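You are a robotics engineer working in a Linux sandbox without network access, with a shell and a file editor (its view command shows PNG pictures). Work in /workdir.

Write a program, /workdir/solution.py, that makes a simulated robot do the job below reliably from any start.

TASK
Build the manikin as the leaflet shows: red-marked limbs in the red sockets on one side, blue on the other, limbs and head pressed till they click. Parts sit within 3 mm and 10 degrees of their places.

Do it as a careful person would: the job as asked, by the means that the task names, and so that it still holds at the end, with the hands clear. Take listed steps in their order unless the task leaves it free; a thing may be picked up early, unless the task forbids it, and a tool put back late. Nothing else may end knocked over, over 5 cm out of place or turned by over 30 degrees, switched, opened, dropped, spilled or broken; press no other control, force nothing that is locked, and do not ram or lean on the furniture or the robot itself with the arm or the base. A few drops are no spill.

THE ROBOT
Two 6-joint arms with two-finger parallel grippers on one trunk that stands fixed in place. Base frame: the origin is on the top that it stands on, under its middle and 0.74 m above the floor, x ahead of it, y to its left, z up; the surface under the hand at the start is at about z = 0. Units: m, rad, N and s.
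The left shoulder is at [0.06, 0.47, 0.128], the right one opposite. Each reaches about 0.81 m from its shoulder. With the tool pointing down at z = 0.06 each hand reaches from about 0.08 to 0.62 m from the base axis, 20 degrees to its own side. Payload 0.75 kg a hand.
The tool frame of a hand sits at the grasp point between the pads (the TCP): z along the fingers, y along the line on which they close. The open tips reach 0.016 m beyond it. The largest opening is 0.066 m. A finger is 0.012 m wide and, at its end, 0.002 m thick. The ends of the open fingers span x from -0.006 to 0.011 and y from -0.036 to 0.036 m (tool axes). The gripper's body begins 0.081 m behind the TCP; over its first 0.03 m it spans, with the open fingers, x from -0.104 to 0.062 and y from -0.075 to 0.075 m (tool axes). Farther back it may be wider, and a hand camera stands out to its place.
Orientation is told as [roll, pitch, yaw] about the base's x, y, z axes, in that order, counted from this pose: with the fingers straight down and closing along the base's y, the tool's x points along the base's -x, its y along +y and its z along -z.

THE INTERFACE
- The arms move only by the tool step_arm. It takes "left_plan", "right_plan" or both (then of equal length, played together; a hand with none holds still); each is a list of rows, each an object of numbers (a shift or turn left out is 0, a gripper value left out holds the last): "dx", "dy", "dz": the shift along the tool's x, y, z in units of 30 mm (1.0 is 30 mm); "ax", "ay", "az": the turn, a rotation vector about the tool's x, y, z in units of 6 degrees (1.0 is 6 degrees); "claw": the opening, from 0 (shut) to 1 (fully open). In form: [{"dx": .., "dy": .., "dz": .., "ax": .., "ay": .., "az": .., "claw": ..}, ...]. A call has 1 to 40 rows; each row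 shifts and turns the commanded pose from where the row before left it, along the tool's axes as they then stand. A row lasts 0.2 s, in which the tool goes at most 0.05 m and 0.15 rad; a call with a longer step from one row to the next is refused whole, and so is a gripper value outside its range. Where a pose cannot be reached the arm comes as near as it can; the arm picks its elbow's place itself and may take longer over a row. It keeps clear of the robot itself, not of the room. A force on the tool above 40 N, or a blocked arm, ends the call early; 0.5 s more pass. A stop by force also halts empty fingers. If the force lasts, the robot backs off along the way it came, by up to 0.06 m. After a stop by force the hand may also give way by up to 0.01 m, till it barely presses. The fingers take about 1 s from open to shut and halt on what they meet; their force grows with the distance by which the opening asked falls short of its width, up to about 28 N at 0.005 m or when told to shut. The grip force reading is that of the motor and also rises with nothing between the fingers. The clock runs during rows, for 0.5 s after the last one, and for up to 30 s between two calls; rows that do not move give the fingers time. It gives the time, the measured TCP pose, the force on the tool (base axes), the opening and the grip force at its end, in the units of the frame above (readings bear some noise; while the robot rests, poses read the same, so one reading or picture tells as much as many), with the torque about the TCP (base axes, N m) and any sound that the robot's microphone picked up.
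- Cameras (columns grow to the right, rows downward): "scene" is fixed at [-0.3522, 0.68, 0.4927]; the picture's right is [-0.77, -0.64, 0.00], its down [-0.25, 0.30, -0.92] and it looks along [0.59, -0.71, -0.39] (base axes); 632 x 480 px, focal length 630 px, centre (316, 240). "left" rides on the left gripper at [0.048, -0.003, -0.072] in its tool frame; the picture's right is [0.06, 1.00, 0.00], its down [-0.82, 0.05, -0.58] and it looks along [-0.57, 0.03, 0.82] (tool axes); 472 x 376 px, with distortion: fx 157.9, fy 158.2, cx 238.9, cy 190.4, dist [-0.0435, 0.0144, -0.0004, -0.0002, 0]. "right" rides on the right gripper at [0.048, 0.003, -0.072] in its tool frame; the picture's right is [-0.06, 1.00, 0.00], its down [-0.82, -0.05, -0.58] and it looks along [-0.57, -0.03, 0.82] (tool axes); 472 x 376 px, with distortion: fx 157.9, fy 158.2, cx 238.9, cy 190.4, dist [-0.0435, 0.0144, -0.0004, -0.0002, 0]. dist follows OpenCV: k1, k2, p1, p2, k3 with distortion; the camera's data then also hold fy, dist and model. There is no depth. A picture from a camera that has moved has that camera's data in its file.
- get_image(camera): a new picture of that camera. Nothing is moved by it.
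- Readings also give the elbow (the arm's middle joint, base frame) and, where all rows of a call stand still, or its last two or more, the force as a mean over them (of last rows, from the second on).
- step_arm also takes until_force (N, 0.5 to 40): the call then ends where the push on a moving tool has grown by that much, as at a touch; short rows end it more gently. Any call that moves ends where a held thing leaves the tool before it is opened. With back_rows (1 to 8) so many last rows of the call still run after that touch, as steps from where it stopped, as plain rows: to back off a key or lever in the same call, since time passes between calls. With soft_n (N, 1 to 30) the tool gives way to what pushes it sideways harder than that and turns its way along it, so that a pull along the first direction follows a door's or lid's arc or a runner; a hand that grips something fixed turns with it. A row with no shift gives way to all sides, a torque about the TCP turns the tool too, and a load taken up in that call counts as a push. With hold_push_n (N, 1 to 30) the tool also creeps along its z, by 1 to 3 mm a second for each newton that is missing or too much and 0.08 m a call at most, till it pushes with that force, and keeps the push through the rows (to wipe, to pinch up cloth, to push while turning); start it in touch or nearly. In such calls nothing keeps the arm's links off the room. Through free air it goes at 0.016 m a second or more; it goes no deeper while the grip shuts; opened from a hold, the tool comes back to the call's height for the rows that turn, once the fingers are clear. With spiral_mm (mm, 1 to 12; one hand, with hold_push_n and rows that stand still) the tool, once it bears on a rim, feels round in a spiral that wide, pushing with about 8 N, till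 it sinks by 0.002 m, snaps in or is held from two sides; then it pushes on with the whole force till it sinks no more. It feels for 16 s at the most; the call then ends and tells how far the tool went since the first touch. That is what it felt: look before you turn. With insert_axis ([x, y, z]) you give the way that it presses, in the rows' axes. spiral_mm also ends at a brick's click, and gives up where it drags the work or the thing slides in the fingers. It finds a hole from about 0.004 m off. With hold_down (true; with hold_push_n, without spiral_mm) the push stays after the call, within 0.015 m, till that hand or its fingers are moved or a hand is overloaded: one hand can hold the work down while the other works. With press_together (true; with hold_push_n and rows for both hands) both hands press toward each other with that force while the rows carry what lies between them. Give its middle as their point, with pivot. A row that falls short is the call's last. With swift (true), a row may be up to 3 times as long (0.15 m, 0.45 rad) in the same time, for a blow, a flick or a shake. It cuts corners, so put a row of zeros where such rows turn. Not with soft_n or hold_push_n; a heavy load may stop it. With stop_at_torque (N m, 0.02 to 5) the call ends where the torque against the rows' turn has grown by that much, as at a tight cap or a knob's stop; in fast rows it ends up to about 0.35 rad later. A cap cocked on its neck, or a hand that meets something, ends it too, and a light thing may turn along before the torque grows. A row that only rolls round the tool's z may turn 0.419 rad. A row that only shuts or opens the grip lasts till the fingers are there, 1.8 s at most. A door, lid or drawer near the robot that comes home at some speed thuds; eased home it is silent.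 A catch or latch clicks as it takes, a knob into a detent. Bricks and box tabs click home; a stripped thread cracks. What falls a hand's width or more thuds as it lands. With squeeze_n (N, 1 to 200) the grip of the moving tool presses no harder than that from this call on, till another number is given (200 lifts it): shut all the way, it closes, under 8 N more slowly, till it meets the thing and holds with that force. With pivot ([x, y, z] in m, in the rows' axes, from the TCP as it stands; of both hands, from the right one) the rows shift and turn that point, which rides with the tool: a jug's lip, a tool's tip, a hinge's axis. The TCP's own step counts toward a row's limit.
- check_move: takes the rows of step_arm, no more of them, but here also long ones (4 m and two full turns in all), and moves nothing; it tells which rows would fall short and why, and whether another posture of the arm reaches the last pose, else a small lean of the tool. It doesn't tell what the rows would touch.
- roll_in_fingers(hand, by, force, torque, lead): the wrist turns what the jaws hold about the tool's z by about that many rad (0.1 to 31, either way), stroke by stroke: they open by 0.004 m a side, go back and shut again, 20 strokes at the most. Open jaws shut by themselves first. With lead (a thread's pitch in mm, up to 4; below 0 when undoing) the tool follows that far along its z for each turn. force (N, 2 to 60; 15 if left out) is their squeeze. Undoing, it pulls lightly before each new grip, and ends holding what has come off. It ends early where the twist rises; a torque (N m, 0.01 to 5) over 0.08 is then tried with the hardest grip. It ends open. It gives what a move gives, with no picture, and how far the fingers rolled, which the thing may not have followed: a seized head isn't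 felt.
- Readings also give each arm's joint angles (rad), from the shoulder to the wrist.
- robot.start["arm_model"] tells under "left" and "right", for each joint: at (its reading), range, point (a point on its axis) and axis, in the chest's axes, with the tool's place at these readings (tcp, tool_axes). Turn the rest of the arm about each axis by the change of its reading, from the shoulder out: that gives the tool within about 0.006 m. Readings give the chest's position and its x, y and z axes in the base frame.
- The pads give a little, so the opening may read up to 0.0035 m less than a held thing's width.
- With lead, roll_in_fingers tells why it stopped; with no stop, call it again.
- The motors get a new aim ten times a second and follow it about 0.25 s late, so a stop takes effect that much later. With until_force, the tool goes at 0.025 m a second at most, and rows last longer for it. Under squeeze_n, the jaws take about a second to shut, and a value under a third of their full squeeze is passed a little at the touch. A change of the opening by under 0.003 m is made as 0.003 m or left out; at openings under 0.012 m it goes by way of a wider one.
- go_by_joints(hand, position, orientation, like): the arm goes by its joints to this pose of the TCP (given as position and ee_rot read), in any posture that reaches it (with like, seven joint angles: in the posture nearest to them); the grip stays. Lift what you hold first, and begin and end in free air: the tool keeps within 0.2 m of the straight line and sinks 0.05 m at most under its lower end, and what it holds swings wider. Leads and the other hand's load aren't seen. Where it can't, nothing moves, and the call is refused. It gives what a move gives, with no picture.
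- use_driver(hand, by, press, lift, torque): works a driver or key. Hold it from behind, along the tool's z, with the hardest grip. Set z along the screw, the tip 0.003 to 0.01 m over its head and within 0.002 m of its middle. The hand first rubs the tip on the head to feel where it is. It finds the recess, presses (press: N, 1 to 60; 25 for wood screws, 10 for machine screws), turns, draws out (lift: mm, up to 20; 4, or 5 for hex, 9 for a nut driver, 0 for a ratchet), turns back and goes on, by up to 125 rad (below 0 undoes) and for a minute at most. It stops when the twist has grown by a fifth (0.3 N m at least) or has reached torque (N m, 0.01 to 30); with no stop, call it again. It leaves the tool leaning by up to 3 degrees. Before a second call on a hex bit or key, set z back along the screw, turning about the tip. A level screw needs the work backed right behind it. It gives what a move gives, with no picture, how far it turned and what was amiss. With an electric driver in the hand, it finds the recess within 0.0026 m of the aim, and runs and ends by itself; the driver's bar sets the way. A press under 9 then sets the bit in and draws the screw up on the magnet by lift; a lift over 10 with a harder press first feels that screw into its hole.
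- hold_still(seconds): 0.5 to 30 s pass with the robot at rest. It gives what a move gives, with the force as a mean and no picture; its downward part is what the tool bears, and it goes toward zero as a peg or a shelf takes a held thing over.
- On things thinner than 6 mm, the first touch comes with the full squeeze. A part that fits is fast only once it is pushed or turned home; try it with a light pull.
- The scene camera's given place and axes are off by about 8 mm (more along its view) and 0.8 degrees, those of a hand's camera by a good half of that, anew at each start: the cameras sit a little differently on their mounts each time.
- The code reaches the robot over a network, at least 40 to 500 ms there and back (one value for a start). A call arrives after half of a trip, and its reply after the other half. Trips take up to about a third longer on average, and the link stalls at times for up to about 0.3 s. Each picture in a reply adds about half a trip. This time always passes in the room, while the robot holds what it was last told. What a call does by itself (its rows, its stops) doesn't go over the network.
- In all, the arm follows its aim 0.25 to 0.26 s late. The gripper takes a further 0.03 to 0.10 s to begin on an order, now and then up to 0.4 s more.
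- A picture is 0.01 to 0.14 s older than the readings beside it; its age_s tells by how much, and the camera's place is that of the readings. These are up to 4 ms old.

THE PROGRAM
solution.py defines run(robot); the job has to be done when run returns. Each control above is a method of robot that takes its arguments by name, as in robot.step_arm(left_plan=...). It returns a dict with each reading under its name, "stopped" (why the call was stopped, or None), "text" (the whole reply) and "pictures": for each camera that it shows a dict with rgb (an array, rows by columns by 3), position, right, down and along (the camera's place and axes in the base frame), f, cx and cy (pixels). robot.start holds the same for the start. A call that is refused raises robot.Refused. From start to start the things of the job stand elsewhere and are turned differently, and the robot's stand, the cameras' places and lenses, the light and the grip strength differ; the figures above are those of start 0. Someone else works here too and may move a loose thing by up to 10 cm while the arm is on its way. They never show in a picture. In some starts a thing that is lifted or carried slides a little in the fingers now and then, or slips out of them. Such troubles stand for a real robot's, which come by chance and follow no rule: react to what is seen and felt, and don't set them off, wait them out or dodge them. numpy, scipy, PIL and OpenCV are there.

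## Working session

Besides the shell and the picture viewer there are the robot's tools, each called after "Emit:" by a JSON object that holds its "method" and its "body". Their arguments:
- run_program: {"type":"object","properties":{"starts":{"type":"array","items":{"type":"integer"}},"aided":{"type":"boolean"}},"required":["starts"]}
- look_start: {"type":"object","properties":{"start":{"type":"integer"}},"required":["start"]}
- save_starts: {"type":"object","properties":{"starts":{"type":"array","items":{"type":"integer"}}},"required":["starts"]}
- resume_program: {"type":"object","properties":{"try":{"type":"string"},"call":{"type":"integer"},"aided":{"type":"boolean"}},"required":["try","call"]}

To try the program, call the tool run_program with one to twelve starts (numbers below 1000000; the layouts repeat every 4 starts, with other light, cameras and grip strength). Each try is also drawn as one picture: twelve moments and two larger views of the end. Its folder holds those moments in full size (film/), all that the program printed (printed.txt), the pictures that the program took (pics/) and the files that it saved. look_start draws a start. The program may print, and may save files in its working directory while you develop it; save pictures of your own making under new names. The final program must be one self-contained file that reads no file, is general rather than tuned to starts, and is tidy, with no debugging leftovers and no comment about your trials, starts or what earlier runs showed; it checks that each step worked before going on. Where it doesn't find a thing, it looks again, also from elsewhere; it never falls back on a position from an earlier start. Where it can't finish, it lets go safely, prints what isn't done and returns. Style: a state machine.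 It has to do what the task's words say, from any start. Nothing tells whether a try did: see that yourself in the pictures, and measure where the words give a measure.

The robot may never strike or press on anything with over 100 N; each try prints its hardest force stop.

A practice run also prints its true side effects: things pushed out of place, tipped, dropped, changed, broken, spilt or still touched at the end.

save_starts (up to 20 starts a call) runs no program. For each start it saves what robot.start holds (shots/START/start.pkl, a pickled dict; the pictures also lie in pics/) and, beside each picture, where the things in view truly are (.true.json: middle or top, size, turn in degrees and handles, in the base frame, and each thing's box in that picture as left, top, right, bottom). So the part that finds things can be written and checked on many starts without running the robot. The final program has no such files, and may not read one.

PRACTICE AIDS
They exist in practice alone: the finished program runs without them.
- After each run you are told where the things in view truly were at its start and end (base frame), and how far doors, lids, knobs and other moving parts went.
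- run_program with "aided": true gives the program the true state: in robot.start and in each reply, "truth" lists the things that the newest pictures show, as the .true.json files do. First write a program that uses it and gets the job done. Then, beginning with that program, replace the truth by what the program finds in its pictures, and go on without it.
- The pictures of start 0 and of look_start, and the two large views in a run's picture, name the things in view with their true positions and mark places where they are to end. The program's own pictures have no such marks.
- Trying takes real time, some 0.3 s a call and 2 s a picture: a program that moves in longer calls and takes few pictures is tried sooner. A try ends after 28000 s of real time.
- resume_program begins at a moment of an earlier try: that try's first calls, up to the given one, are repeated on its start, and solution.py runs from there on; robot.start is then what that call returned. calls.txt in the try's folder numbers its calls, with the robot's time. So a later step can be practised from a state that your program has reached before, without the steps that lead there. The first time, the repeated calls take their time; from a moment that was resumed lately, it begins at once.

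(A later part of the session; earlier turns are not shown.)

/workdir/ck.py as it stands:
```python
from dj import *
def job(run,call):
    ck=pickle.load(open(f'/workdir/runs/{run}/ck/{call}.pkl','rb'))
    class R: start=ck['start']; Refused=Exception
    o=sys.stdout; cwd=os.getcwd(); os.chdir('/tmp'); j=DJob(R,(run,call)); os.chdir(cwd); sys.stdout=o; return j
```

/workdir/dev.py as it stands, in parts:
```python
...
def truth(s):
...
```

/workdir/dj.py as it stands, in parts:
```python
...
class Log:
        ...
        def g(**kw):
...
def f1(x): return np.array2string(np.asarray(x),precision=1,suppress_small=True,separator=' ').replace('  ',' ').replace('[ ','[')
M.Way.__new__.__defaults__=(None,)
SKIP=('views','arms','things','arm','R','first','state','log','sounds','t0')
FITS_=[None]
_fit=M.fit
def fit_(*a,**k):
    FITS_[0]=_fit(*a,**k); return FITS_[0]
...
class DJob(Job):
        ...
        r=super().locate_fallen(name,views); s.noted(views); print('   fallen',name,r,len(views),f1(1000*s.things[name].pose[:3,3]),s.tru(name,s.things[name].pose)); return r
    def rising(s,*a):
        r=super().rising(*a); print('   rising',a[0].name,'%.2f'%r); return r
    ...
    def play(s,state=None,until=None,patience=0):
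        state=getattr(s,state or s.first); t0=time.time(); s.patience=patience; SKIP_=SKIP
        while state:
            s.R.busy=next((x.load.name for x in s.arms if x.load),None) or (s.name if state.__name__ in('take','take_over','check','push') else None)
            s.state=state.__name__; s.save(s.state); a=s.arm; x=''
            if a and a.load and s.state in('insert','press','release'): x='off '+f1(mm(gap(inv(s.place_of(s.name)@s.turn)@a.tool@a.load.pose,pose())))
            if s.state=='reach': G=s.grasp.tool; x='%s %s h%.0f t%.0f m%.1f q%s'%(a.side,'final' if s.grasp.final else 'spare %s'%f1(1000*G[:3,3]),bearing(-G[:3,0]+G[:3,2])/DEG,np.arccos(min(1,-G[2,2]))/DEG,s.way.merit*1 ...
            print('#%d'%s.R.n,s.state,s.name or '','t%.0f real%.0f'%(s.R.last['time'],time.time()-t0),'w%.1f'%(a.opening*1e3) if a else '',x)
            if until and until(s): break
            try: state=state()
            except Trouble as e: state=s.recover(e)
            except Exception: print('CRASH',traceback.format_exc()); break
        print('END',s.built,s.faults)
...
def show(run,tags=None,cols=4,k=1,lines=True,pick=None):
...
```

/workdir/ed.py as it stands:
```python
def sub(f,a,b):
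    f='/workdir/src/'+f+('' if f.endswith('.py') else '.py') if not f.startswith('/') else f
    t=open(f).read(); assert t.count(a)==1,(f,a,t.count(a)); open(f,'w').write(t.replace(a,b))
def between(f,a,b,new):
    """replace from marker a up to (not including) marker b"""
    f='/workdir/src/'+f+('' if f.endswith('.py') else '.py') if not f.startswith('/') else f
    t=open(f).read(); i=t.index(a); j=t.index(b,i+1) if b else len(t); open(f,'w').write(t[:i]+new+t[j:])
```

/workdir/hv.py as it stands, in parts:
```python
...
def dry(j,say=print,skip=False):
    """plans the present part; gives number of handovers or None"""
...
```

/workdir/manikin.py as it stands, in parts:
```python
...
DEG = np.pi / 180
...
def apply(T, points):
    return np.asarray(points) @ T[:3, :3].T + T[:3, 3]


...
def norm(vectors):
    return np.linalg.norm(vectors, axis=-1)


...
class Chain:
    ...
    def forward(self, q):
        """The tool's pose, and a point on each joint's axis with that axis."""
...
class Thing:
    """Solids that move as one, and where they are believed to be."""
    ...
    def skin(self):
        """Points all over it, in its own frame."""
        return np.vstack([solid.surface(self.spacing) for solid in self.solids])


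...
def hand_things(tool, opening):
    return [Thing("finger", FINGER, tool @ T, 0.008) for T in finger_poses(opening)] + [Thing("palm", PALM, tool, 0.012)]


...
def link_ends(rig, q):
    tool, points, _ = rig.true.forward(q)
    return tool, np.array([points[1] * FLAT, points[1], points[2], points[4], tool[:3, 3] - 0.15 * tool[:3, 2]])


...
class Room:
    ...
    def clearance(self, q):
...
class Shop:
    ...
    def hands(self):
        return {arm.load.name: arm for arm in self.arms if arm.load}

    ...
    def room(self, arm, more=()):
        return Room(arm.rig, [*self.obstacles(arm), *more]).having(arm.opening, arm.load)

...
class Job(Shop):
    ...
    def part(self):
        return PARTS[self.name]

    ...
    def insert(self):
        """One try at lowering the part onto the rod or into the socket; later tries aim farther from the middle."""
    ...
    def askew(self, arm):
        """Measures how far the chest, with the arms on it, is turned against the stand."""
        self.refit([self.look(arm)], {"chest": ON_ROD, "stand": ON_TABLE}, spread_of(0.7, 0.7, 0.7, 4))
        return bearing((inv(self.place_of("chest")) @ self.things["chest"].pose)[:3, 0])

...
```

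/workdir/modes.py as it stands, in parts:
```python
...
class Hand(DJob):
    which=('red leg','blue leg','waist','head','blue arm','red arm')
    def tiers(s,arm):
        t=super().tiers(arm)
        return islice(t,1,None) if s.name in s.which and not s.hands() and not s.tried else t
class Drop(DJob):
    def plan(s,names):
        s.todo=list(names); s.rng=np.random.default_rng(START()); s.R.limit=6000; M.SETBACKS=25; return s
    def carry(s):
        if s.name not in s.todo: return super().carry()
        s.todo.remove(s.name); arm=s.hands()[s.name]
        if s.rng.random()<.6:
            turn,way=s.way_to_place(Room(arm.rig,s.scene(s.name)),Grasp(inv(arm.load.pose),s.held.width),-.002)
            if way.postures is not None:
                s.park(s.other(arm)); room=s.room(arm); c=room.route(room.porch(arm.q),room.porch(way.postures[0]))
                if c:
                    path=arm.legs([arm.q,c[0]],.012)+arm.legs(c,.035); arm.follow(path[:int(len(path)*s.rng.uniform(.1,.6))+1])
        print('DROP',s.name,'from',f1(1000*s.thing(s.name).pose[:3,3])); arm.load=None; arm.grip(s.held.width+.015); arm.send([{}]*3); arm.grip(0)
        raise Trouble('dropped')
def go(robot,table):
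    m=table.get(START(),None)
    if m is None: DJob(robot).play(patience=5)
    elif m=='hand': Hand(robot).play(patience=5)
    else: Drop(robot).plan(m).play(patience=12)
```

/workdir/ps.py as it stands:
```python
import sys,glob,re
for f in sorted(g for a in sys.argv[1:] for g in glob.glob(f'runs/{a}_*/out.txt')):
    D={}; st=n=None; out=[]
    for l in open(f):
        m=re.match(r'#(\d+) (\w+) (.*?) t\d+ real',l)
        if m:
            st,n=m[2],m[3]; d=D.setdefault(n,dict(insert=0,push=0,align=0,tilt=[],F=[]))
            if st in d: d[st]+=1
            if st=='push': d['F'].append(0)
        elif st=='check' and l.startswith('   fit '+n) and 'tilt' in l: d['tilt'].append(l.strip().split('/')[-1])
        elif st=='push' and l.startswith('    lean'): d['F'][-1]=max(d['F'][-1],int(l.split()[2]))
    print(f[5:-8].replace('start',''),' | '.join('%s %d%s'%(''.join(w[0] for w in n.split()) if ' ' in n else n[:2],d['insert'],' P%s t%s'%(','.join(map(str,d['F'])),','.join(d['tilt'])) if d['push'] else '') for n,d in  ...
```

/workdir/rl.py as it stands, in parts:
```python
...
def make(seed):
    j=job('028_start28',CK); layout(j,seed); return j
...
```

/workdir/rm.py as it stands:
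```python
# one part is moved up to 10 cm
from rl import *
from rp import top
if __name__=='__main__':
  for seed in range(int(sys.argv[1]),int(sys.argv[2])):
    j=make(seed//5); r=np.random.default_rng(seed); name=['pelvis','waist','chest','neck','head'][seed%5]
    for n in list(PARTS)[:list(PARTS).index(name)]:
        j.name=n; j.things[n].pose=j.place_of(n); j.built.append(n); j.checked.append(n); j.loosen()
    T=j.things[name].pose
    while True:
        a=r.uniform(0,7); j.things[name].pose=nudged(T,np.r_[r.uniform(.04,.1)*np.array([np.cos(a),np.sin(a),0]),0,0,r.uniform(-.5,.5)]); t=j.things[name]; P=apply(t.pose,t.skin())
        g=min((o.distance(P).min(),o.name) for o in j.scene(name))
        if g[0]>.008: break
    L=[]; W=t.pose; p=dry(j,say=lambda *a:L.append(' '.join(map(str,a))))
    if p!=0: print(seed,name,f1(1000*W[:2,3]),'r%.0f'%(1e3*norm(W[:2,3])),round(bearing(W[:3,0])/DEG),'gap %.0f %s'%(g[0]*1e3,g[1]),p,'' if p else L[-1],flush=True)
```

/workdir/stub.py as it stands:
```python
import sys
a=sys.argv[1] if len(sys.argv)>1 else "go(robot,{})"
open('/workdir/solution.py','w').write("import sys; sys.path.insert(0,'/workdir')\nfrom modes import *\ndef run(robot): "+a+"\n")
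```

```bash
cd /workdir && export OMP_NUM_THREADS=1 && cat > /tmp/e.py <<'E'
from ed import *
sub('/workdir/modes.py',"class Drop(",'''class Obl(DJob):
    def tiers(s,arm):
        t=super().tiers(arm)
        if s.part.holder or s.hands() or s.tried or sys._getframe(1).f_code.co_name!='choose': return t
        T=list(t)[-1]; O=[g for g in T if g.cost>.003]
        return iter([O if s.name in('pelvis','chest') else T,T])
class Drop(''')
sub('/workdir/modes.py',"    elif m=='hand'","    elif m=='obl': Obl(robot).play(patience=6)\n    elif m=='hand'")
sub('/workdir/modes.py',"which=('red leg','blue leg','waist','head','blue arm','red arm')","which=('red leg','blue leg','blue arm','red arm')")
sub('/workdir/modes.py',"and not s.tried else t","and not s.tried and sys._getframe(1).f_code.co_name=='choose' else t")
sub('/workdir/dj.py',"    def rising(s,*a):","""    def askew(s,*a):
        r=super().askew(*a); print('   askew %.1f truth %d'%(r/DEG,s.R.truth['chest']['yaw']-s.R.truth['stand']['yaw']) if s.R.truth else ''); return r
    def rising(s,*a):""")
sub('/workdir/dj.py',"in('take','take_over','check','push')","in('take','take_over','check','push','regrasp')")
E
PYTHONPATH=. python /tmp/e.py; python build.py; python stub.py "go(robot,{36:'obl',37:'obl',38:'hand',39:['blue leg','red arm'],41:['blue leg','neck']})"; cat > /tmp/t.py <<'E'
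import sys; sys.path.insert(0,'/workdir')
import ck,modes,hv
from rl import *
for C in (modes.Obl,modes.Hand):
    j=make(0); j.__class__=C
    for _ in range(5): dry(j)
E
python /tmp/t.py | cut -c1-100
```

```text
   red leg left final at [-3.9 8. 80.6] (-50, 60) c1.7 m1.1 1s [285.4 212.6 20. ]
   blue leg right final at [-4. -11.5 82.9] (105, 55) c9.6 m8.7 1s [289.4 -203.  20. ]
   pelvis right spare at [-1.9 0.9 22.8] (155, 15) c10.0 m6.8 4s [118.5 -38.6  0. ]
     stood [142.7 -138.1  2. ]
   pelvis right final at [3.3 -0. 22.4] (180, 54) c3.4 m2.4 5s [142.7 -138.1  2. ]
   waist left spare at [-4. 0. 20.] (180, 0) c10.0 m10.0 9s [97.7 142.3  0. ]
     stood [112.1 180.5  2. ]
   waist left final at [-1.3 1.3 20.7] (-45, 35) c4.2 m4.2 13s [112.1 180.5  2. ]
   chest left spare at [-3.6 -1.7 44. ] (-155, 0) c10.0 m6.9 6s [38.1 258.1  0. ]
     stood [126. 173.4  2. ]
   chest left final at [2.1 0. 44.9] (0, 17) c10.0 m9.4 7s [126. 173.4  2. ]
   red leg right spare at [11.6  3.4 114. ] (179, 90) c10.0 m9.8 8s [285.4 212.6 20. ]
   red leg left final at [-8.3 2.9 78.4] (0, 76) c8.1 m8.0 11s [163.4 18. 249.4]
   blue leg left spare at [-22.8  3.5 114.4] (46, 93) c10.0 m9.8 9s [289.4 -203.  20. ]
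   blue leg right final at [-1.5 -11.6 82.4] (125, 61) c9.9 m9.0 12s [-53.8 -178.  163.5]
   pelvis right final at [2.9 -0. 22.5] (180, 51) c10.0 m9.6 0s [118.5 -38.6  0. ]
   waist left final at [-0.5 -1.8 20.7] (75, 35) c4.2 m4.1 2s [97.7 142.3  0. ]
   chest left final at [1.6 0. 45. ] (0, 21) c10.0 m9.5 0s [38.1 258.1  0. ]
```

Emit:
{"method": "run_program", "body": {"starts": [36,37,38,39,40,41,42,43], "aided": true}}

```text
start 36: the program ran to its end; ended at 2253 s after 1202 calls; force stops 0; side effects: none; picture: runs/029_start36/film.png
truly, at the start (base frame, m): manikin stand middle [0.22, 0.08, 0.149], turned -89.0 degrees; manikin pelvis middle [0.131, -0.045, 0.016], turned -117.0 degrees; manikin waist ball middle [0.079, 0.071, 0.009], turned -81.0 degrees; manikin chest middle [0.04, 0.226, 0.029], turned -58.0 degrees; manikin neck middle [0.156, -0.145, 0.008], turned -112.0 degrees; straight manikin leg middle [0.27, 0.218, 0.084], turned -85.0 degrees; bent manikin leg middle [0.244, -0.094, 0.084], turned -91.0 degrees; raised manikin arm middle [0.261, 0.333, 0.15], turned -85.0 degrees; hanging manikin arm middle [0.235, -0.216, 0.07], turned -91.0 degrees; manikin head middle [0.047, -0.185, 0.02], turned -123.0 degrees; leaflet middle [0.485, 0.155, 0.133], turned -88.0 degrees; limb holder middle [0.268, 0.263, 0.053], turned -85.0 degrees; limb holder middle [0.242, -0.151, 0.053], turned -91.0 degrees
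truly, at the end (base frame, m): manikin stand middle [0.22, 0.08, 0.149], turned -89.0 degrees; manikin pelvis middle [0.22, 0.08, 0.177], turned -90.0 degrees; manikin waist ball middle [0.22, 0.08, 0.202], turned 99.0 degrees; manikin chest middle [0.22, 0.08, 0.24], turned -89.0 degrees; manikin neck middle [0.22, 0.08, 0.277], turned -126.0 degrees; straight manikin leg middle [0.214, 0.099, 0.084], turned -88.0 degrees; bent manikin leg middle [0.21, 0.054, 0.084], turned -89.0 degrees; raised manikin arm middle [0.219, 0.142, 0.299], turned -89.0 degrees; hanging manikin arm middle [0.216, 0.02, 0.22], turned -88.0 degrees; manikin head middle [0.22, 0.08, 0.304], turned -92.0 degrees; limb holder middle [0.268, 0.263, 0.053], turned -85.0 degrees; ink pad middle [0.065, -0.72, 0.147], turned -90.0 degrees; leaflet middle [0.485, 0.155, 0.133], turned -88.0 degrees

start 37: the program ran to its end; ended at 1396 s after 861 calls; force stops 0; side effects: none; picture: runs/029_start37/film.png
truly, at the start (base frame, m): manikin stand middle [0.299, 0.053, 0.149], turned -72.0 degrees; manikin pelvis middle [0.15, 0.027, 0.016], turned -83.0 degrees; manikin chest middle [0.039, 0.165, 0.029], turned -53.0 degrees; manikin neck middle [0.131, -0.047, 0.008], turned -103.0 degrees; straight manikin leg middle [0.332, 0.247, 0.084], turned -69.0 degrees; bent manikin leg middle [0.338, -0.088, 0.084], turned -121.0 degrees; raised manikin arm middle [0.293, 0.356, 0.15], turned -69.0 degrees; hanging manikin arm middle [0.267, -0.188, 0.07], turned -121.0 degrees; manikin head middle [0.048, -0.128, 0.02], turned -117.0 degrees; limb holder middle [0.306, -0.135, 0.053], turned -121.0 degrees; leaflet middle [0.532, 0.031, 0.133], turned -88.0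 degrees; limb holder middle [0.318, 0.29, 0.053], turned -69.0 degrees
truly, at the end (base frame, m): manikin stand middle [0.299, 0.053, 0.149], turned -72.0 degrees; manikin pelvis middle [0.299, 0.052, 0.177], turned -75.0 degrees; manikin waist ball middle [0.299, 0.052, 0.202], turned -27.0 degrees; manikin chest middle [0.299, 0.052, 0.24], turned -76.0 degrees; manikin neck middle [0.299, 0.053, 0.277], turned 15.0 degrees; straight manikin leg middle [0.287, 0.069, 0.084], turned -74.0 degrees; bent manikin leg middle [0.297, 0.025, 0.084], turned -74.0 degrees; raised manikin arm middle [0.284, 0.113, 0.3], turned -75.0 degrees; hanging manikin arm middle [0.308, -0.007, 0.22], turned -75.0 degrees; manikin head middle [0.299, 0.053, 0.304], turned 51.0 degrees; limb holder middle [0.318, 0.29, 0.053], turned -69.0 degrees

start 38: the program ran to its end; ended at 2093 s after 1127 calls; force stops 0; side effects: none; picture: runs/029_start38/film.png
truly, at the start (base frame, m): manikin stand middle [0.24, -0.018, 0.149], turned -97.0 degrees; manikin pelvis middle [0.111, -0.026, 0.016], turned -107.0 degrees; manikin waist ball middle [0.105, 0.062, 0.009], turned -103.0 degrees; manikin chest middle [0.016, 0.186, 0.029], turned -102.0 degrees; manikin neck middle [0.025, -0.164, 0.008], turned -94.0 degrees; straight manikin leg middle [0.206, 0.203, 0.084], turned -107.0 degrees; bent manikin leg middle [0.232, -0.179, 0.084], turned -103.0 degrees; raised manikin arm middle [0.242, 0.313, 0.15], turned -107.0 degrees; hanging manikin arm middle [0.197, -0.297, 0.07], turned -103.0 degrees; manikin head middle [0.032, -0.23, 0.02], turned -91.0 degrees; limb holder middle [0.218, -0.235, 0.053], turned -103.0 degrees; limb holder middle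 [0.222, 0.245, 0.053], turned -107.0 degrees
truly, at the end (base frame, m): manikin stand middle [0.24, -0.017, 0.149], turned -97.0 degrees; manikin pelvis middle [0.24, -0.017, 0.177], turned -96.0 degrees; manikin waist ball middle [0.24, -0.018, 0.202], turned -54.0 degrees; manikin chest middle [0.24, -0.017, 0.24], turned -96.0 degrees; manikin neck middle [0.24, -0.017, 0.277], turned 88.0 degrees; straight manikin leg middle [0.236, 0.003, 0.084], turned -96.0 degrees; bent manikin leg middle [0.227, -0.041, 0.084], turned -98.0 degrees; raised manikin arm middle [0.246, 0.045, 0.3], turned -96.0 degrees; hanging manikin arm middle [0.229, -0.076, 0.22], turned -96.0 degrees; manikin head middle [0.24, -0.017, 0.304], turned 22.0 degrees; limb holder middle [0.222, 0.246, 0.053], turned -106.0 degrees; limb holder middle [0.215, -0.238, 0.053], turned -101.0 degrees

start 39: the program ran to its end; ended at 1789 s after 977 calls; force stops 0; side effects: none; picture: runs/029_start39/film.png
truly, at the start (base frame, m): manikin stand middle [0.282, 0.024, 0.149], turned -93.0 degrees; manikin pelvis middle [0.166, -0.008, 0.016], turned -77.0 degrees; manikin waist ball middle [0.108, 0.078, 0.009], turned -115.0 degrees; manikin chest middle [0.154, 0.269, 0.029], turned -79.0 degrees; manikin neck middle [0.164, -0.104, 0.008], turned -115.0 degrees; straight manikin leg middle [0.316, 0.171, 0.084], turned -56.0 degrees; bent manikin leg middle [0.287, -0.147, 0.084], turned -114.0 degrees; raised manikin arm middle [0.254, 0.268, 0.15], turned -56.0 degrees; hanging manikin arm middle [0.231, -0.256, 0.07], turned -114.0 degrees; manikin head middle [0.152, -0.272, 0.02], turned -74.0 degrees; limb holder middle [0.262, -0.198, 0.053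], turned -114.0 degrees; leaflet middle [0.509, 0.065, 0.133], turned -87.0 degrees; limb holder middle [0.293, 0.209, 0.053], turned -56.0 degrees
truly, at the end (base frame, m): manikin stand middle [0.282, 0.024, 0.149], turned -93.0 degrees; manikin pelvis middle [0.282, 0.024, 0.177], turned -95.0 degrees; manikin waist ball middle [0.282, 0.024, 0.202], turned -51.0 degrees; manikin chest middle [0.282, 0.023, 0.24], turned -93.0 degrees; manikin neck middle [0.283, 0.024, 0.277], turned -126.0 degrees; straight manikin leg middle [0.277, 0.043, 0.084], turned -94.0 degrees; bent manikin leg middle [0.27, -0.001, 0.084], turned -93.0 degrees; raised manikin arm middle [0.288, 0.085, 0.3], turned -97.0 degrees; hanging manikin arm middle [0.272, -0.035, 0.22], turned -94.0 degrees; manikin head middle [0.282, 0.024, 0.304], turned 43.0 degrees; ink pad middle [0.065, -0.72, 0.147], turned -90.0 degrees; limb holder middle [0.293, 0.21, 0.053], turned -56.0 degrees; limb holder middle [0.261, -0.201, 0.053], turned -115.0 degrees

start 40: the program ran to its end; ended at 1152 s after 731 calls; force stops 0; side effects: none; picture: runs/029_start40/film.png
truly, at the start (base frame, m): manikin stand middle [0.22, 0.08, 0.149], turned -89.0 degrees; manikin pelvis middle [0.131, -0.045, 0.016], turned -117.0 degrees; manikin waist ball middle [0.079, 0.071, 0.009], turned -81.0 degrees; manikin chest middle [0.04, 0.226, 0.029], turned -58.0 degrees; manikin neck middle [0.156, -0.145, 0.008], turned -112.0 degrees; straight manikin leg middle [0.27, 0.218, 0.084], turned -85.0 degrees; bent manikin leg middle [0.244, -0.094, 0.084], turned -91.0 degrees; raised manikin arm middle [0.261, 0.333, 0.15], turned -85.0 degrees; hanging manikin arm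 middle [0.235, -0.216, 0.07], turned -91.0 degrees; manikin head middle [0.047, -0.185, 0.02], turned -123.0 degrees; leaflet middle [0.485, 0.155, 0.133], turned -88.0 degrees; limb holder middle [0.242, -0.151, 0.053], turned -91.0 degrees; limb holder middle [0.268, 0.263, 0.053], turned -85.0 degrees
truly, at the end (base frame, m): manikin stand middle [0.22, 0.08, 0.149], turned -90.0 degrees; manikin pelvis middle [0.22, 0.08, 0.177], turned -90.0 degrees; manikin waist ball middle [0.22, 0.081, 0.202], turned -41.0 degrees; manikin chest middle [0.22, 0.08, 0.24], turned -89.0 degrees; manikin neck middle [0.22, 0.08, 0.277], turned -90.0 degrees; straight manikin leg middle [0.213, 0.099, 0.084], turned -91.0 degrees; bent manikin leg middle [0.209, 0.055, 0.084], turned -90.0 degrees; raised manikin arm middle [0.219, 0.143, 0.299], turned -89.0 degrees; hanging manikin arm middle [0.215, 0.021, 0.221], turned -89.0 degrees; manikin head middle [0.22, 0.08, 0.304], turned 91.0 degrees; limb holder middle [0.268, 0.263, 0.053], turned -85.0 degrees; ink pad middle [0.065, -0.72, 0.147], turned -90.0 degrees; leaflet middle [0.485, 0.155, 0.133], turned -88.0 degrees

start 41: the program ran to its end; ended at 1905 s after 1233 calls; force stops 0; side effects: none; picture: runs/029_start41/film.png
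truly, at the start (base frame, m): manikin stand middle [0.299, 0.053, 0.149], turned -72.0 degrees; manikin pelvis middle [0.15, 0.027, 0.016], turned -83.0 degrees; manikin waist ball middle [0.071, 0.064, 0.009], turned -104.0 degrees; manikin chest middle [0.039, 0.165, 0.029], turned -53.0 degrees; manikin neck middle [0.131, -0.047, 0.008], turned -103.0 degrees; straight manikin leg middle [0.332, 0.247, 0.084], turned -69.0 degrees; bent manikin leg middle [0.338, -0.088, 0.084], turned -121.0 degrees; raised manikin arm middle [0.293, 0.356, 0.15], turned -69.0 degrees; hanging manikin arm middle [0.267, -0.188, 0.07], turned -121.0 degrees; manikin head middle [0.048, -0.128, 0.02], turned -117.0 degrees; limb holder middle [0.306, -0.135, 0.053], turned -121.0 degrees; leaflet middle [0.532, 0.031, 0.133], turned -88.0 degrees; limb holder middle [0.318, 0.29, 0.053], turned -69.0 degrees
truly, at the end (base frame, m): manikin stand middle [0.298, 0.052, 0.149], turned -72.0 degrees; manikin pelvis middle [0.298, 0.052, 0.177], turned -68.0 degrees; manikin waist ball middle [0.298, 0.052, 0.202], turned -2.0 degrees; manikin chest middle [0.298, 0.053, 0.24], turned -73.0 degrees; manikin neck middle [0.298, 0.052, 0.277], turned 102.0 degrees; straight manikin leg middle [0.286, 0.069, 0.084], turned -73.0 degrees; bent manikin leg middle [0.296, 0.025, 0.084], turned -73.0 degrees; raised manikin arm middle [0.28, 0.112, 0.3], turned -73.0 degrees; hanging manikin arm middle [0.31, -0.006, 0.22], turned -71.0 degrees; manikin head middle [0.298, 0.053, 0.304], turned 103.0 degrees; limb holder middle [0.318, 0.29, 0.053], turned -69.0 degrees; ink pad middle [0.065, -0.72, 0.147], turned -90.0 degrees

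start 42: the program ran to its end; ended at 1263 s after 849 calls; force stops 0; side effects: none; picture: runs/029_start42/film.png
truly, at the start (base frame, m): manikin stand middle [0.24, -0.018, 0.149], turned -97.0 degrees; manikin pelvis middle [0.111, -0.026, 0.016], turned -107.0 degrees; manikin waist ball middle [0.105, 0.062, 0.009], turned -103.0 degrees; manikin chest middle [0.016, 0.186, 0.029], turned -102.0 degrees; manikin neck middle [0.025, -0.164, 0.008], turned -94.0 degrees; straight manikin leg middle [0.206, 0.203, 0.084], turned -107.0 degrees; bent manikin leg middle [0.232, -0.179, 0.084], turned -103.0 degrees; raised manikin arm middle [0.242, 0.313, 0.15], turned -107.0 degrees; hanging manikin arm middle [0.197, -0.297, 0.07], turned -103.0 degrees; manikin head middle [0.032, -0.23, 0.02], turned -91.0 degrees; limb holder middle [0.218, -0.235, 0.053], turned -103.0 degrees; limb holder middle [0.222, 0.245, 0.053], turned -107.0 degrees
truly, at the end (base frame, m): manikin stand middle [0.24, -0.018, 0.149], turned -97.0 degrees; manikin pelvis middle [0.24, -0.018, 0.177], turned -98.0 degrees; manikin waist ball middle [0.24, -0.018, 0.202], turned -61.0 degrees; manikin chest middle [0.24, -0.017, 0.24], turned -97.0 degrees; manikin neck middle [0.24, -0.017, 0.277], turned 116.0 degrees; straight manikin leg middle [0.236, 0.002, 0.084], turned -97.0 degrees; bent manikin leg middle [0.227, -0.042, 0.084], turned -97.0 degrees; raised manikin arm middle [0.247, 0.044, 0.3], turned -95.0 degrees; hanging manikin arm middle [0.228, -0.076, 0.22], turned -96.0 degrees; manikin head middle [0.24, -0.018, 0.304], turned 115.0 degrees; limb holder middle [0.221, 0.245, 0.053], turned -107.0 degrees; limb holder middle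 [0.218, -0.234, 0.053], turned -104.0 degrees

start 43: the program ran to its end; ended at 2168 s after 1085 calls; force stops 0; side effects: none; picture: runs/029_start43/film.png
truly, at the start (base frame, m): manikin stand middle [0.282, 0.024, 0.149], turned -93.0 degrees; manikin pelvis middle [0.166, -0.008, 0.016], turned -77.0 degrees; manikin waist ball middle [0.108, 0.078, 0.009], turned -115.0 degrees; manikin chest middle [0.154, 0.269, 0.029], turned -79.0 degrees; manikin neck middle [0.164, -0.104, 0.008], turned -115.0 degrees; straight manikin leg middle [0.316, 0.171, 0.084], turned -56.0 degrees; bent manikin leg middle [0.287, -0.147, 0.084], turned -114.0 degrees; raised manikin arm middle [0.254, 0.268, 0.15], turned -56.0 degrees; hanging manikin arm middle [0.231, -0.256, 0.07], turned -114.0 degrees; manikin head middle [0.152, -0.272, 0.02], turned -74.0 degrees; leaflet middle [0.509, 0.065, 0.133], turned -87.0 degrees; limb holder middle [0.293, 0.209, 0.053], turned -56.0 degrees; limb holder middle [0.262, -0.198, 0.053], turned -114.0 degrees
truly, at the end (base frame, m): manikin stand middle [0.282, 0.023, 0.149], turned -93.0 degrees; manikin pelvis middle [0.282, 0.023, 0.177], turned -87.0 degrees; manikin waist ball middle [0.282, 0.023, 0.202], turned 38.0 degrees; manikin chest middle [0.282, 0.023, 0.24], turned -94.0 degrees; manikin neck middle [0.282, 0.023, 0.277], turned -122.0 degrees; straight manikin leg middle [0.277, 0.042, 0.084], turned -93.0 degrees; bent manikin leg middle [0.27, -0.002, 0.084], turned -93.0 degrees; raised manikin arm middle [0.287, 0.085, 0.299], turned -95.0 degrees; hanging manikin arm middle [0.272, -0.036, 0.221], turned -94.0 degrees; manikin head middle [0.282, 0.023, 0.304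], turned 71.0 degrees; ink pad middle [0.065, -0.72, 0.147], turned -90.0 degrees; limb holder middle [0.292, 0.211, 0.053], turned -57.0 degrees; limb holder middle [0.263, -0.2, 0.053], turned -115.0 degrees
```

```bash
cd /workdir; cp -r src src_029; grep -hE "MOVED|TROUBLE|CRASH|DROP|fallen|askew" /dev/null runs/029_*/out.txt -H | cut -c1-200 | sed 's/runs.029_start//; s/.out.txt//'; grep -h END runs/029_*/out.txt | sed 's/.*red arm.. //' | tr '\n' ' '; python ps.py 029
```

```text
36:!!MOVED #349 waist [0.159, 0.227, 0.009] -118.0 0 -> [0.139, 0.305, 0.009] -117.0 0
36:TROUBLE #352 reach waist the waist does not stand as it seemed to
36:   fallen waist True 20 [140.9 306.1  0.3] vs truth [1.9 1.1 0.3] yaw 165 tilt 0.1/0
36:   fallen waist True 23 [140. 305.8  0.5] vs truth [1.1 0.9 0.6] yaw 69 tilt 0.6/0
36:TROUBLE #449 take waist the waist has not come away in the fingers
36:   fallen waist True 24 [140.7 306.2  0.2] vs truth [1.7 1.2 0.2] yaw 77 tilt 0.2/0
36:   fallen waist True 27 [139.9 305.8  0.4] vs truth [1. 0.9 0.5] yaw 69 tilt 0.6/0
36:TROUBLE #556 take waist the waist has not come away in the fingers
36:   fallen waist True 24 [140.9 306.  0.2] vs truth [1.9 1. 0.3] yaw 165 tilt 0.3/0
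36:   fallen waist True 27 [139.9 305.8  0.5] vs truth [1. 0.9 0.6] yaw 69 tilt 0.9/0
36:   askew 1.5 truth 1
36:   askew 0.8 truth 0
37:   askew 4.5 truth 1
37:   askew 2.9 truth 0
37:!!MOVED #857 red arm [0.279, 0.112, 0.299] -71.0 1 -> [0.284, 0.113, 0.3] -75.0 0
37:!!MOVED #857 blue arm [0.312, -0.006, 0.221] -71.0 0 -> [0.308, -0.007, 0.22] -75.0 0
37:   askew -0.9 truth -4
38:!!MOVED #800 blue holder [0.218, -0.235, 0.053] -103.0 0 -> [0.215, -0.24, 0.06] -101.0 6
38:!!MOVED #802 blue holder [0.215, -0.24, 0.06] -101.0 6 -> [0.215, -0.238, 0.053] -101.0 0
38:TROUBLE #941 reach red arm the red arm does not stand as it seemed to
38:   askew -1.3 truth -1
38:   askew -2.0 truth -1
38:   askew 0.5 truth 1
39:DROP blue leg from [299. -141.3 256. ]
39:TROUBLE #151 carry blue leg dropped
39:   fallen blue leg True 24 [267.6 -225.3  31.6] vs truth [-5.3 -1.6 2.1] yaw 148 tilt 91.4/91
39:   fallen blue leg True 27 [267.2 -225.  30.5] vs truth [-5.5 -1.4 2. ] yaw 50 tilt 90.5/91
39:DROP red arm from [408.9 275.2 192.2]
39:TROUBLE #732 carry red arm dropped
39:   fallen red arm True 23 [314.7 396.4 12.7] vs truth [0.1 -1.1 2.5] yaw 0 tilt 90.9/90
39:   fallen red arm True 25 [314.3 396.5 13.2] vs truth [-0.3 -1.  2.8] yaw 0 tilt 90.5/90
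39:   askew 3.8 truth 4
39:   askew 2.3 truth 3
39:!!MOVED #973 red arm [0.284, 0.085, 0.3] -94.0 0 -> [0.288, 0.085, 0.3] -97.0 0
39:!!MOVED #973 blue arm [0.276, -0.036, 0.22] -91.0 0 -> [0.272, -0.035, 0.22] -94.0 0
39:   askew -0.8 truth 0
40:   askew 1.6 truth 1
40:   askew 0.9 truth 1
41:DROP blue leg from [330.6 -96.1 57.8]
41:TROUBLE #179 carry blue leg dropped
41:   fallen blue leg True 24 [331.8 -96.8 22.6] vs truth [1.4 1.4 0.7] yaw 1 tilt 6.6/7
41:   fallen blue leg True 28 [330.9 -96.5 23.8] vs truth [1. 1.5 1.9] yaw -0 tilt 6.7/7
41:DROP neck from [131.9 -45.7 29.5]
41:TROUBLE #535 carry neck dropped
41:   fallen neck True 23 [155.4 -12.9  0.1] vs truth [23.4 31.1 -31.4] yaw 95 tilt 0.1/1
41:   fallen neck True 27 [155.1 -13.  0.1] vs truth [23.1 31. -31.3] yaw -97 tilt 0.3/1
41:   askew -0.2 truth -1
42:   askew -7.3 truth -7
42:!!MOVED #840 red arm [0.254, 0.043, 0.3] -102.0 0 -> [0.25, 0.043, 0.3] -98.0 0
42:!!MOVED #840 blue arm [0.221, -0.074, 0.22] -102.0 0 -> [0.225, -0.075, 0.22] -99.0 0
42:   askew -2.6 truth -3
42:   askew 0.1 truth 0
43:!!MOVED #348 chest [0.154, 0.269, 0.029] -79.0 0 -> [0.188, 0.346, 0.029] -84.0 0
43:TROUBLE #351 reach chest the chest does not stand as it seemed to
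43:TROUBLE #445 take chest the chest has slipped out of the fingers
43:   fallen chest True 24 [193.3 337.6 15.8] vs truth [-2.4 -1.5 2.1] yaw -1 tilt 79.5/80
43:   fallen chest True 26 [193.5 337.1 15.9] vs truth [-2.1 -1.7 1.6] yaw -0 tilt 80.6/80
43:TROUBLE #553 offer chest the chest has slipped out of the fingers
43:   fallen chest True 24 [499.5 404.5 15. ] vs truth [-1.4 -2.2 2. ] yaw -0 tilt 78.0/80
43:   fallen chest True 26 [499. 405.  17.1] vs truth [-2.2 -2.2 2.9] yaw 0 tilt 80.4/80
43:   askew -0.4 truth -1
[] [] [] [] [] [] [] [] 029_36 rl 1 | bl 3 | pe 1 | wa 1 | ch 1 | ne 1 | he 4 P12 t4,1 | ba 1 P16 t0,1 | ra 1
029_37 rl 1 | bl 2 | pe 1 | wa 1 | ch 1 | ne 1 | he 1 P8 t1,0 | ba 1 P12 t0,1 | ra 1 P16 t2,1
029_38 rl 2 | bl 2 | pe 3 | wa 1 | ch 1 | ne 1 | he 5 P8 t4,2 | ba 1 P16 t0,1 | ra 1 P20 t2,1
029_39 rl 1 | bl 1 | pe 1 | wa 1 | ch 1 | ne 1 | he 1 P8 t1,0 | ba 1 P12 t1,1 | ra 2
029_40 rl 2 | bl 1 | pe 1 | wa 1 | ch 1 | ne 1 | he 1 P8 t3,1 | ba 1 P12 t0,1 | ra 1 P16 t4,1
029_41 rl 2 | bl 1 | pe 1 | wa 1 | ch 1 | ne 1 | he 12 P16 t2,1 | ba 2 P16 t0,1 | ra 3
029_42 rl 1 | bl 1 | pe 1 | wa 2 | ch 1 | ne 1 | he 6 P12 t1,2 | ba 2 | ra 1 P28 t2,0
029_43 rl 2 | bl 1 | pe 1 | wa 1 | ch 1 | ne 1 | he 1 P8 t10,1 | ba 2 P8 t6,0 | ra 1 P16 t2,1
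```

```bash
cd /workdir && sed -n '/^#[0-9]* square/,$p' runs/029_start37/out.txt | cut -c1-140; grep "fit stand\|found stand" runs/029_start37/out.txt | awk 'NR%4==1' | cut -c1-120; echo; sed -n '/^#[0-9]* seek waist/,/^#[0-9]* align waist/p' runs/029_start36/out.txt | grep -v "found\|settle" | cut -c1-140 | sed -n 1,60p
```

```text
#838 square red arm t1355 real1793 w0.0 
   fit chest 849 0.33/80 [1.1 1.2 0.  0.1 0.5 -0.8] vs truth [-0.9 1.4 2. ] yaw 3 tilt 0.4/1
   fit stand 849 0.39/91 [-2.3 0.6 -0.1 0. -0. -0.2] vs truth [-0.8 0.3 1.3] yaw -0 tilt 0.0/0
   askew 4.5 truth 1
    settle 2 [-0.4 0.1 0.3 0.1 0.  0. ]
   fit chest 854 0.31/135 [0.  0.2 -0.3 0. -0.5 -1.8] vs truth [-1.1 1.6 1.7] yaw 3 tilt 0.8/0
   fit stand 854 0.39/92 [-0.4 0.2 -0.  0. -0. -0.2] vs truth [-1.2 0.5 1.3] yaw -0 tilt 0.0/0
   askew 2.9 truth 0
    settle 2 [0.9 0.2 0.2 0.1 0.1 -0.3]
!!MOVED #857 red arm [0.279, 0.112, 0.299] -71.0 1 -> [0.284, 0.113, 0.3] -75.0 0
!!MOVED #857 blue arm [0.312, -0.006, 0.221] -71.0 0 -> [0.308, -0.007, 0.22] -75.0 0
   fit chest 859 0.30/131 [0.3 0.2 -0.  0.2 0.3 -3.8] vs truth [-0.6 1.7 1.7] yaw 3 tilt 0.6/0
   fit stand 859 0.37/87 [0.1 0.2 -0.1 -0. -0.  0. ] vs truth [-1.1 0.6 1.2] yaw -0 tilt 0.0/0
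   askew -0.9 truth -4
    move #860 l [0.1 -1.4 -0.8 -0.2 0.1 -0.1] F [1. -0.4 -4.6] w65.5 
#860 finish red arm t1392 real1829 w65.5 
END ['red leg', 'blue leg', 'pelvis', 'waist', 'chest', 'neck', 'head', 'blue arm', 'red arm'] []
   found stand vs truth [-0.4 0.1 0.1] yaw 1 tilt 0.0/0
   fit stand 140,141 0.37/410 [-0.4 0.4 0.1 0.  0.  0.1] vs truth [-0.6 1.9 1.1] yaw 1 tilt 0.0/0
   fit stand 192,193 0.37/486 [-0. -0.1 0.  0. -0. -0.1] vs truth [-0.3 0.8 1.3] yaw -1 tilt 0.0/0
   fit stand 276,277 0.35/98 [-0. -0.1 -0.  0. -0. -0. ] vs truth [-0.4 0.5 1.3] yaw 0 tilt 0.0/0
   fit stand 372,373 0.29/146 [-0. -0.1 -0.  0.  0.  0. ] vs truth [-1.5 0.  1.3] yaw -1 tilt 0.0/0
   fit stand 473,474 0.39/159 [0.1 0.2 0.  0. -0. -0.1] vs truth [-1.4 -0.  1. ] yaw -0 tilt 0.0/0
   fit stand 560,561 0.36/289 [0.1 -0.2 0.1 0.  0. -0. ] vs truth [-1.3 -0.6 1. ] yaw -0 tilt 0.0/0
   fit stand 647,648 0.29/271 [0.  0. -0.1 0.  0.  0. ] vs truth [-1.1 -0.  0.6] yaw -0 tilt 0.0/0
   fit stand 697,700,704 0.34/203 [0.1 0.4 0.1 -0.  0.  0.3] vs truth [-1.1 -0.4 0.8] yaw -0 tilt 0.0/0
   fit stand 739 0.22/64 [0.4 0.3 0.2 -0. -0. -0. ] vs truth [-0.7 -0.4 1.2] yaw 1 tilt 0.0/0
   fit stand 794,795 0.32/134 [0.2 0. -0.  0.  0. -0. ] vs truth [-1.2 -0.3 1.3] yaw 1 tilt 0.0/0
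   fit stand 837,838 0.38/120 [0.2 0.  0.4 0.  0. -0.5] vs truth [1.5 -0.3 1.4] yaw 0 tilt 0.0/0

#421 seek waist t775 real892 w66.0 
   fallen waist True 20 [140.9 306.1  0.3] vs truth [1.9 1.1 0.3] yaw 165 tilt 0.1/0
      #433 t833 r  F [0.1, 2.3, -4.0] w 0.066 right hand out of reach, approached as far as the arm can: row 16 (row 16: the arm would meet 
   fallen waist True 23 [140. 305.8  0.5] vs truth [1.1 0.9 0.6] yaw 69 tilt 0.6/0
#434 choose waist t841 real951 w66.0 
#434 reach waist t841 real953 w66.0 left final h60 t35 m4.2 q[1.9 -0.2 2.6 -0.6 1.2 2.4]
    move #442 l [-0.7 0.1 0.1 -0.3 0. -0. ] F [0.4 -6.5 -1.1] w52.1 
   fit waist 443 0.34/55 [1.7 0.1 0.2 -0.1 -0.1 -6.5] vs truth [2.7 0.9 0.2] yaw 63 tilt 0.1/0
      #444 t863 l  F [-2.5, -1.0, 4.3] w 0.0521 left hand out of reach, approached as far as the arm can: row 4 (row 4: the arm would meet t
    move #444 l [-15.6 -2.9 19.3  0.3  0.1  3.4] F [-2.5 -1.  4.3] w52.1 FAILED
   fit waist 443,445 0.35/119 [0.2 -0.1 -0.1 -0.1 -0.1 0.2] vs truth [2.8 0.8 0.1] yaw 63 tilt 0.3/0
      #446 t864 l  F [-2.9, -0.4, 3.6] w 0.0521 left hand out of reach, approached as far as the arm can: row 1 (row 1: the arm would meet t
#446 take waist t864 real970 w52.1 
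      #447 t866 l {'squeeze_n': 200} F [0.7, -1.4, 3.2] w 0.0
    move #449 l [3.6 4. -3.2 0.6 -0.2 0.3] F [1.7 0.4 -6.4] w51.5 
TROUBLE #449 take waist the waist has not come away in the fingers
  truth {'name': 'manikin waist ball', 'centre': [0.139, 0.305, 0.009], 'size': [0.034, 0.034, 0.018], 'yaw': -117.0, 'tilt': 0, 'foot_top_z
Trouble: the waist has not come away in the fingers
#452 survey waist t870 real975 w51.5 
#528 seek waist t1020 real1102 w65.3 
   fallen waist True 24 [140.7 306.2  0.2] vs truth [1.7 1.2 0.2] yaw 77 tilt 0.2/0
      #540 t1081 r  F [-2.8, 12.3, 7.0] w 0.066 right hand out of reach, approached as far as the arm can: row 16 (row 16: the arm would mee
   fallen waist True 27 [139.9 305.8  0.4] vs truth [1. 0.9 0.5] yaw 69 tilt 0.6/0
#541 choose waist t1090 real1178 w65.3 
#541 reach waist t1090 real1180 w65.3 left final h45 t35 m4.2 q[1.9 -0.3 2.7 -0.6 1.1 2.3]
    move #549 l [1.2 2.9 -1.6 0.5 -0.3 0.2] F [1.5 -0.1 -6.6] w51.5 
   fit waist 550 0.39/56 [1.1 -0.3 0.3 -0.1 -0.2 0.2] vs truth [2. 0.6 0.3] yaw 69 tilt 0.3/0
      #551 t1114 l  F [-2.6, -1.3, 4.5] w 0.0515 left hand out of reach, approached as far as the arm can: row 4 (row 4: the arm would meet 
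    move #551 l [-14.5 -0.1 19.5  0.1 -0.  -0.4] F [-2.6 -1.3 4.5] w51.5 FAILED
   fit waist 550,552 0.40/121 [0.4 -0.  0.1 0. -0.2 -0.1] vs truth [2.4 0.5 0.4] yaw 69 tilt 0.5/0
      #553 t1115 l  F [-1.7, -1.3, 4.0] w 0.0515 left hand out of reach, approached as far as the arm can: row 1 (row 1: the arm would meet 
#553 take waist t1115 real1204 w51.5 
      #554 t1116 l {'squeeze_n': 200} F [1.0, 0.7, 1.8] w 0.0
    move #556 l [1.9 2.1 -1.7 0.4 -0.1 0.6] F [1.9 0. -7. ] w52.5 
TROUBLE #556 take waist the waist has not come away in the fingers
  truth {'name': 'manikin waist ball', 'centre': [0.139, 0.305, 0.009], 'size': [0.034, 0.034, 0.018], 'yaw': -117.0, 'tilt': 0, 'foot_top_z
Trouble: the waist has not come away in the fingers
#559 survey waist t1121 real1212 w52.5 
#635 seek waist t1260 real1352 w66.0 
   fallen waist True 24 [140.9 306.  0.2] vs truth [1.9 1. 0.3] yaw 165 tilt 0.3/0
      #647 t1321 r  F [0.9, 0.3, -5.3] w 0.066 right hand out of reach, approached as far as the arm can: row 16 (row 16: the arm would meet
   fallen waist True 27 [139.9 305.8  0.5] vs truth [1. 0.9 0.6] yaw 69 tilt 0.9/0
#648 choose waist t1329 real1421 w66.0 
#648 reach waist t1329 real1423 w66.0 left final h90 t35 m3.3 q[1.7 -0.  2.4 -0.4 1.3 2.6]
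    move #656 l [-0.4 0.4 0.1 0.1 -0. -0.1] F [1.3 -1.3 3.5] w52.1 
   fit waist 657 0.38/55 [1.5 1. -0.4 -0.1 -0.1 -0.1] vs truth [2.4 1.9 -0.3] yaw 69 tilt 0.2/0
    move #658 l [0.1 -0.4 0.5 -0.  0.1 -0.2] F [0.1 -1.8 4.2] w52.1 
   fit waist 657,659 0.38/134 [0.4 0.2 -0.2 0.1 -0.1 0.1] vs truth [2.8 2.1 -0.5] yaw 69 tilt 0.2/0
#659 take waist t1354 real1446 w52.1 
      #660 t1356 l {'squeeze_n': 200} F [-0.8, 0.5, 3.5] w 0.0317
    move #661 l [-0.1 0.6 -1. -0.1 -0.2 0.3] F [-0.5 0.2 -5.7] w31.7 
      #662 t1360 l {'squeeze_n': 200} F [1.1, -0.3, -5.7] w 0.0317
    move #663 l [0.3 0.4 -0.6 0.1 0.  0.1] F [0.3 0.3 -6.4] w31.7 
   rising waist 0.16
   fit waist 664 0.31/77 [0.1 0.4 -0.1 0.5 0.2 0.2] vs truth [3.1 1.2 -1.1] yaw 69 tilt 0.5/0
#664 carry waist t1362 real1458 w31.7 
#670 align waist t1374 real1476 w31.7 
```

```bash
cd /workdir && export OMP_NUM_THREADS=1 && grep -h "out of reach" runs/02[5-9]_*/out.txt | sed 's/.*(row [0-9]*: //' | sed 's/[0-9.]\+/N/g' | sort | uniq -c | sort -rn | head; grep -c "out of reach" runs/02[89]_*/out.txt | tr '\n' ' '; grep -h "#444\|#433" runs/029_start36/out.txt | cut -c1-400; python - <<'E'
from ck import *
for run,c in (('029_start36',446),('029_start36',553),('029_start36',659)):
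    j=job(run,c); a=j.arms[0]; room=j.room(a)
    T,ends=link_ends(a.rig,a.q); print(f1(a.q*10),f1(ends*1000).replace('\n',''),f1(1000*T[:3,3]),room.clearance(a.q))
    N=a.chain.forward(a.q)[0]
    for t in hand_things(N,a.opening)+[Thing('cam',HAND_CAMERA,N)]:
        P=apply(t.pose,t.skin()); print('  ',t.name,'to shoulder axis',norm((P-a.chain.points[1])[:,:2]).min().round(3),'z',P[norm((P-a.chain.points[1])[:,:2]).argmin(),2].round(3))
show('029_start37',[849,854,859],3,1.4)
E
```

```text
     26 the arm can't take that pose from this posture; short by N m and N rad)
     18 the arm would meet the robot's body; short by N m and N rad)
      3 joint N at its end (N is at the shoulder); short by N m and N rad)
runs/028_start28/out.txt:2 runs/028_start29/out.txt:1 runs/028_start30/out.txt:4 runs/028_start31/out.txt:0 runs/028_start32/out.txt:0 runs/028_start33/out.txt:1 runs/028_start34/out.txt:1 runs/028_start35/out.txt:0 runs/029_start36/out.txt:7 runs/029_start37/out.txt:1 runs/029_start38/out.txt:1 runs/029_start39/out.txt:0 runs/029_start40/out.txt:0 runs/029_start41/out.txt:0 runs/029_start42/out.txt:2 runs/029_start43/out.txt:3       #433 t833 r  F [0.1, 2.3, -4.0] w 0.066 right hand out of reach, approached as far as the arm can: row 16 (row 16: the arm would meet the robot's body; short by 0.012 m and 0.017 rad)
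      #444 t863 l  F [-2.5, -1.0, 4.3] w 0.0521 left hand out of reach, approached as far as the arm can: row 4 (row 4: the arm would meet the robot's body; short by 0.006 m and 0.017 rad)
    move #444 l [-15.6 -2.9 19.3  0.3  0.1  3.4] F [-2.5 -1.  4.3] w52.1 FAILED
[18.2 -1.9 26.4 -6.3 10.8 24. ] [[60. 470.6  0. ] [60. 470.6 127.5] [60.3 470.3 433.4] [11. 284.3 203.4] [39.2 288.8 162.6]] [124.2 302.9 39.9] 0.011644025020504673
   finger to shoulder axis 0.123 z 0.077
   finger to shoulder axis 0.203 z 0.029
   palm to shoulder axis 0.1 z 0.117
   cam to shoulder axis 0.164 z 0.08
[18.7 -2.9 27.3 -7.2 10.1 23.1] [[60. 470.6  0. ] [60. 470.6 127.5] [68.9 497.3 432.1] [9.7 312.5 203.4] [38.3 310.7 162.7]] [124.7 305.7 40.2] 0.010512367740476806
   finger to shoulder axis 0.109 z 0.093
   finger to shoulder axis 0.192 z 0.092
   palm to shoulder axis 0.084 z 0.117
   cam to shoulder axis 0.147 z 0.069
[15.9 0.2 25. -4.8 11.3 26.4] [[60. 470.6  0. ] [60. 470.6 127.5] [58.7 406.8 426.6] [54.1 229.8 184.6] [75.6 248.5 143.8]] [140.1 305.3 20.8] 0.0049827478242192745
   finger to shoulder axis 0.136 z 0.079
   finger to shoulder axis 0.205 z 0.008
   palm to shoulder axis 0.126 z 0.099
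   cam to shoulder axis 0.196 z 0.061
```

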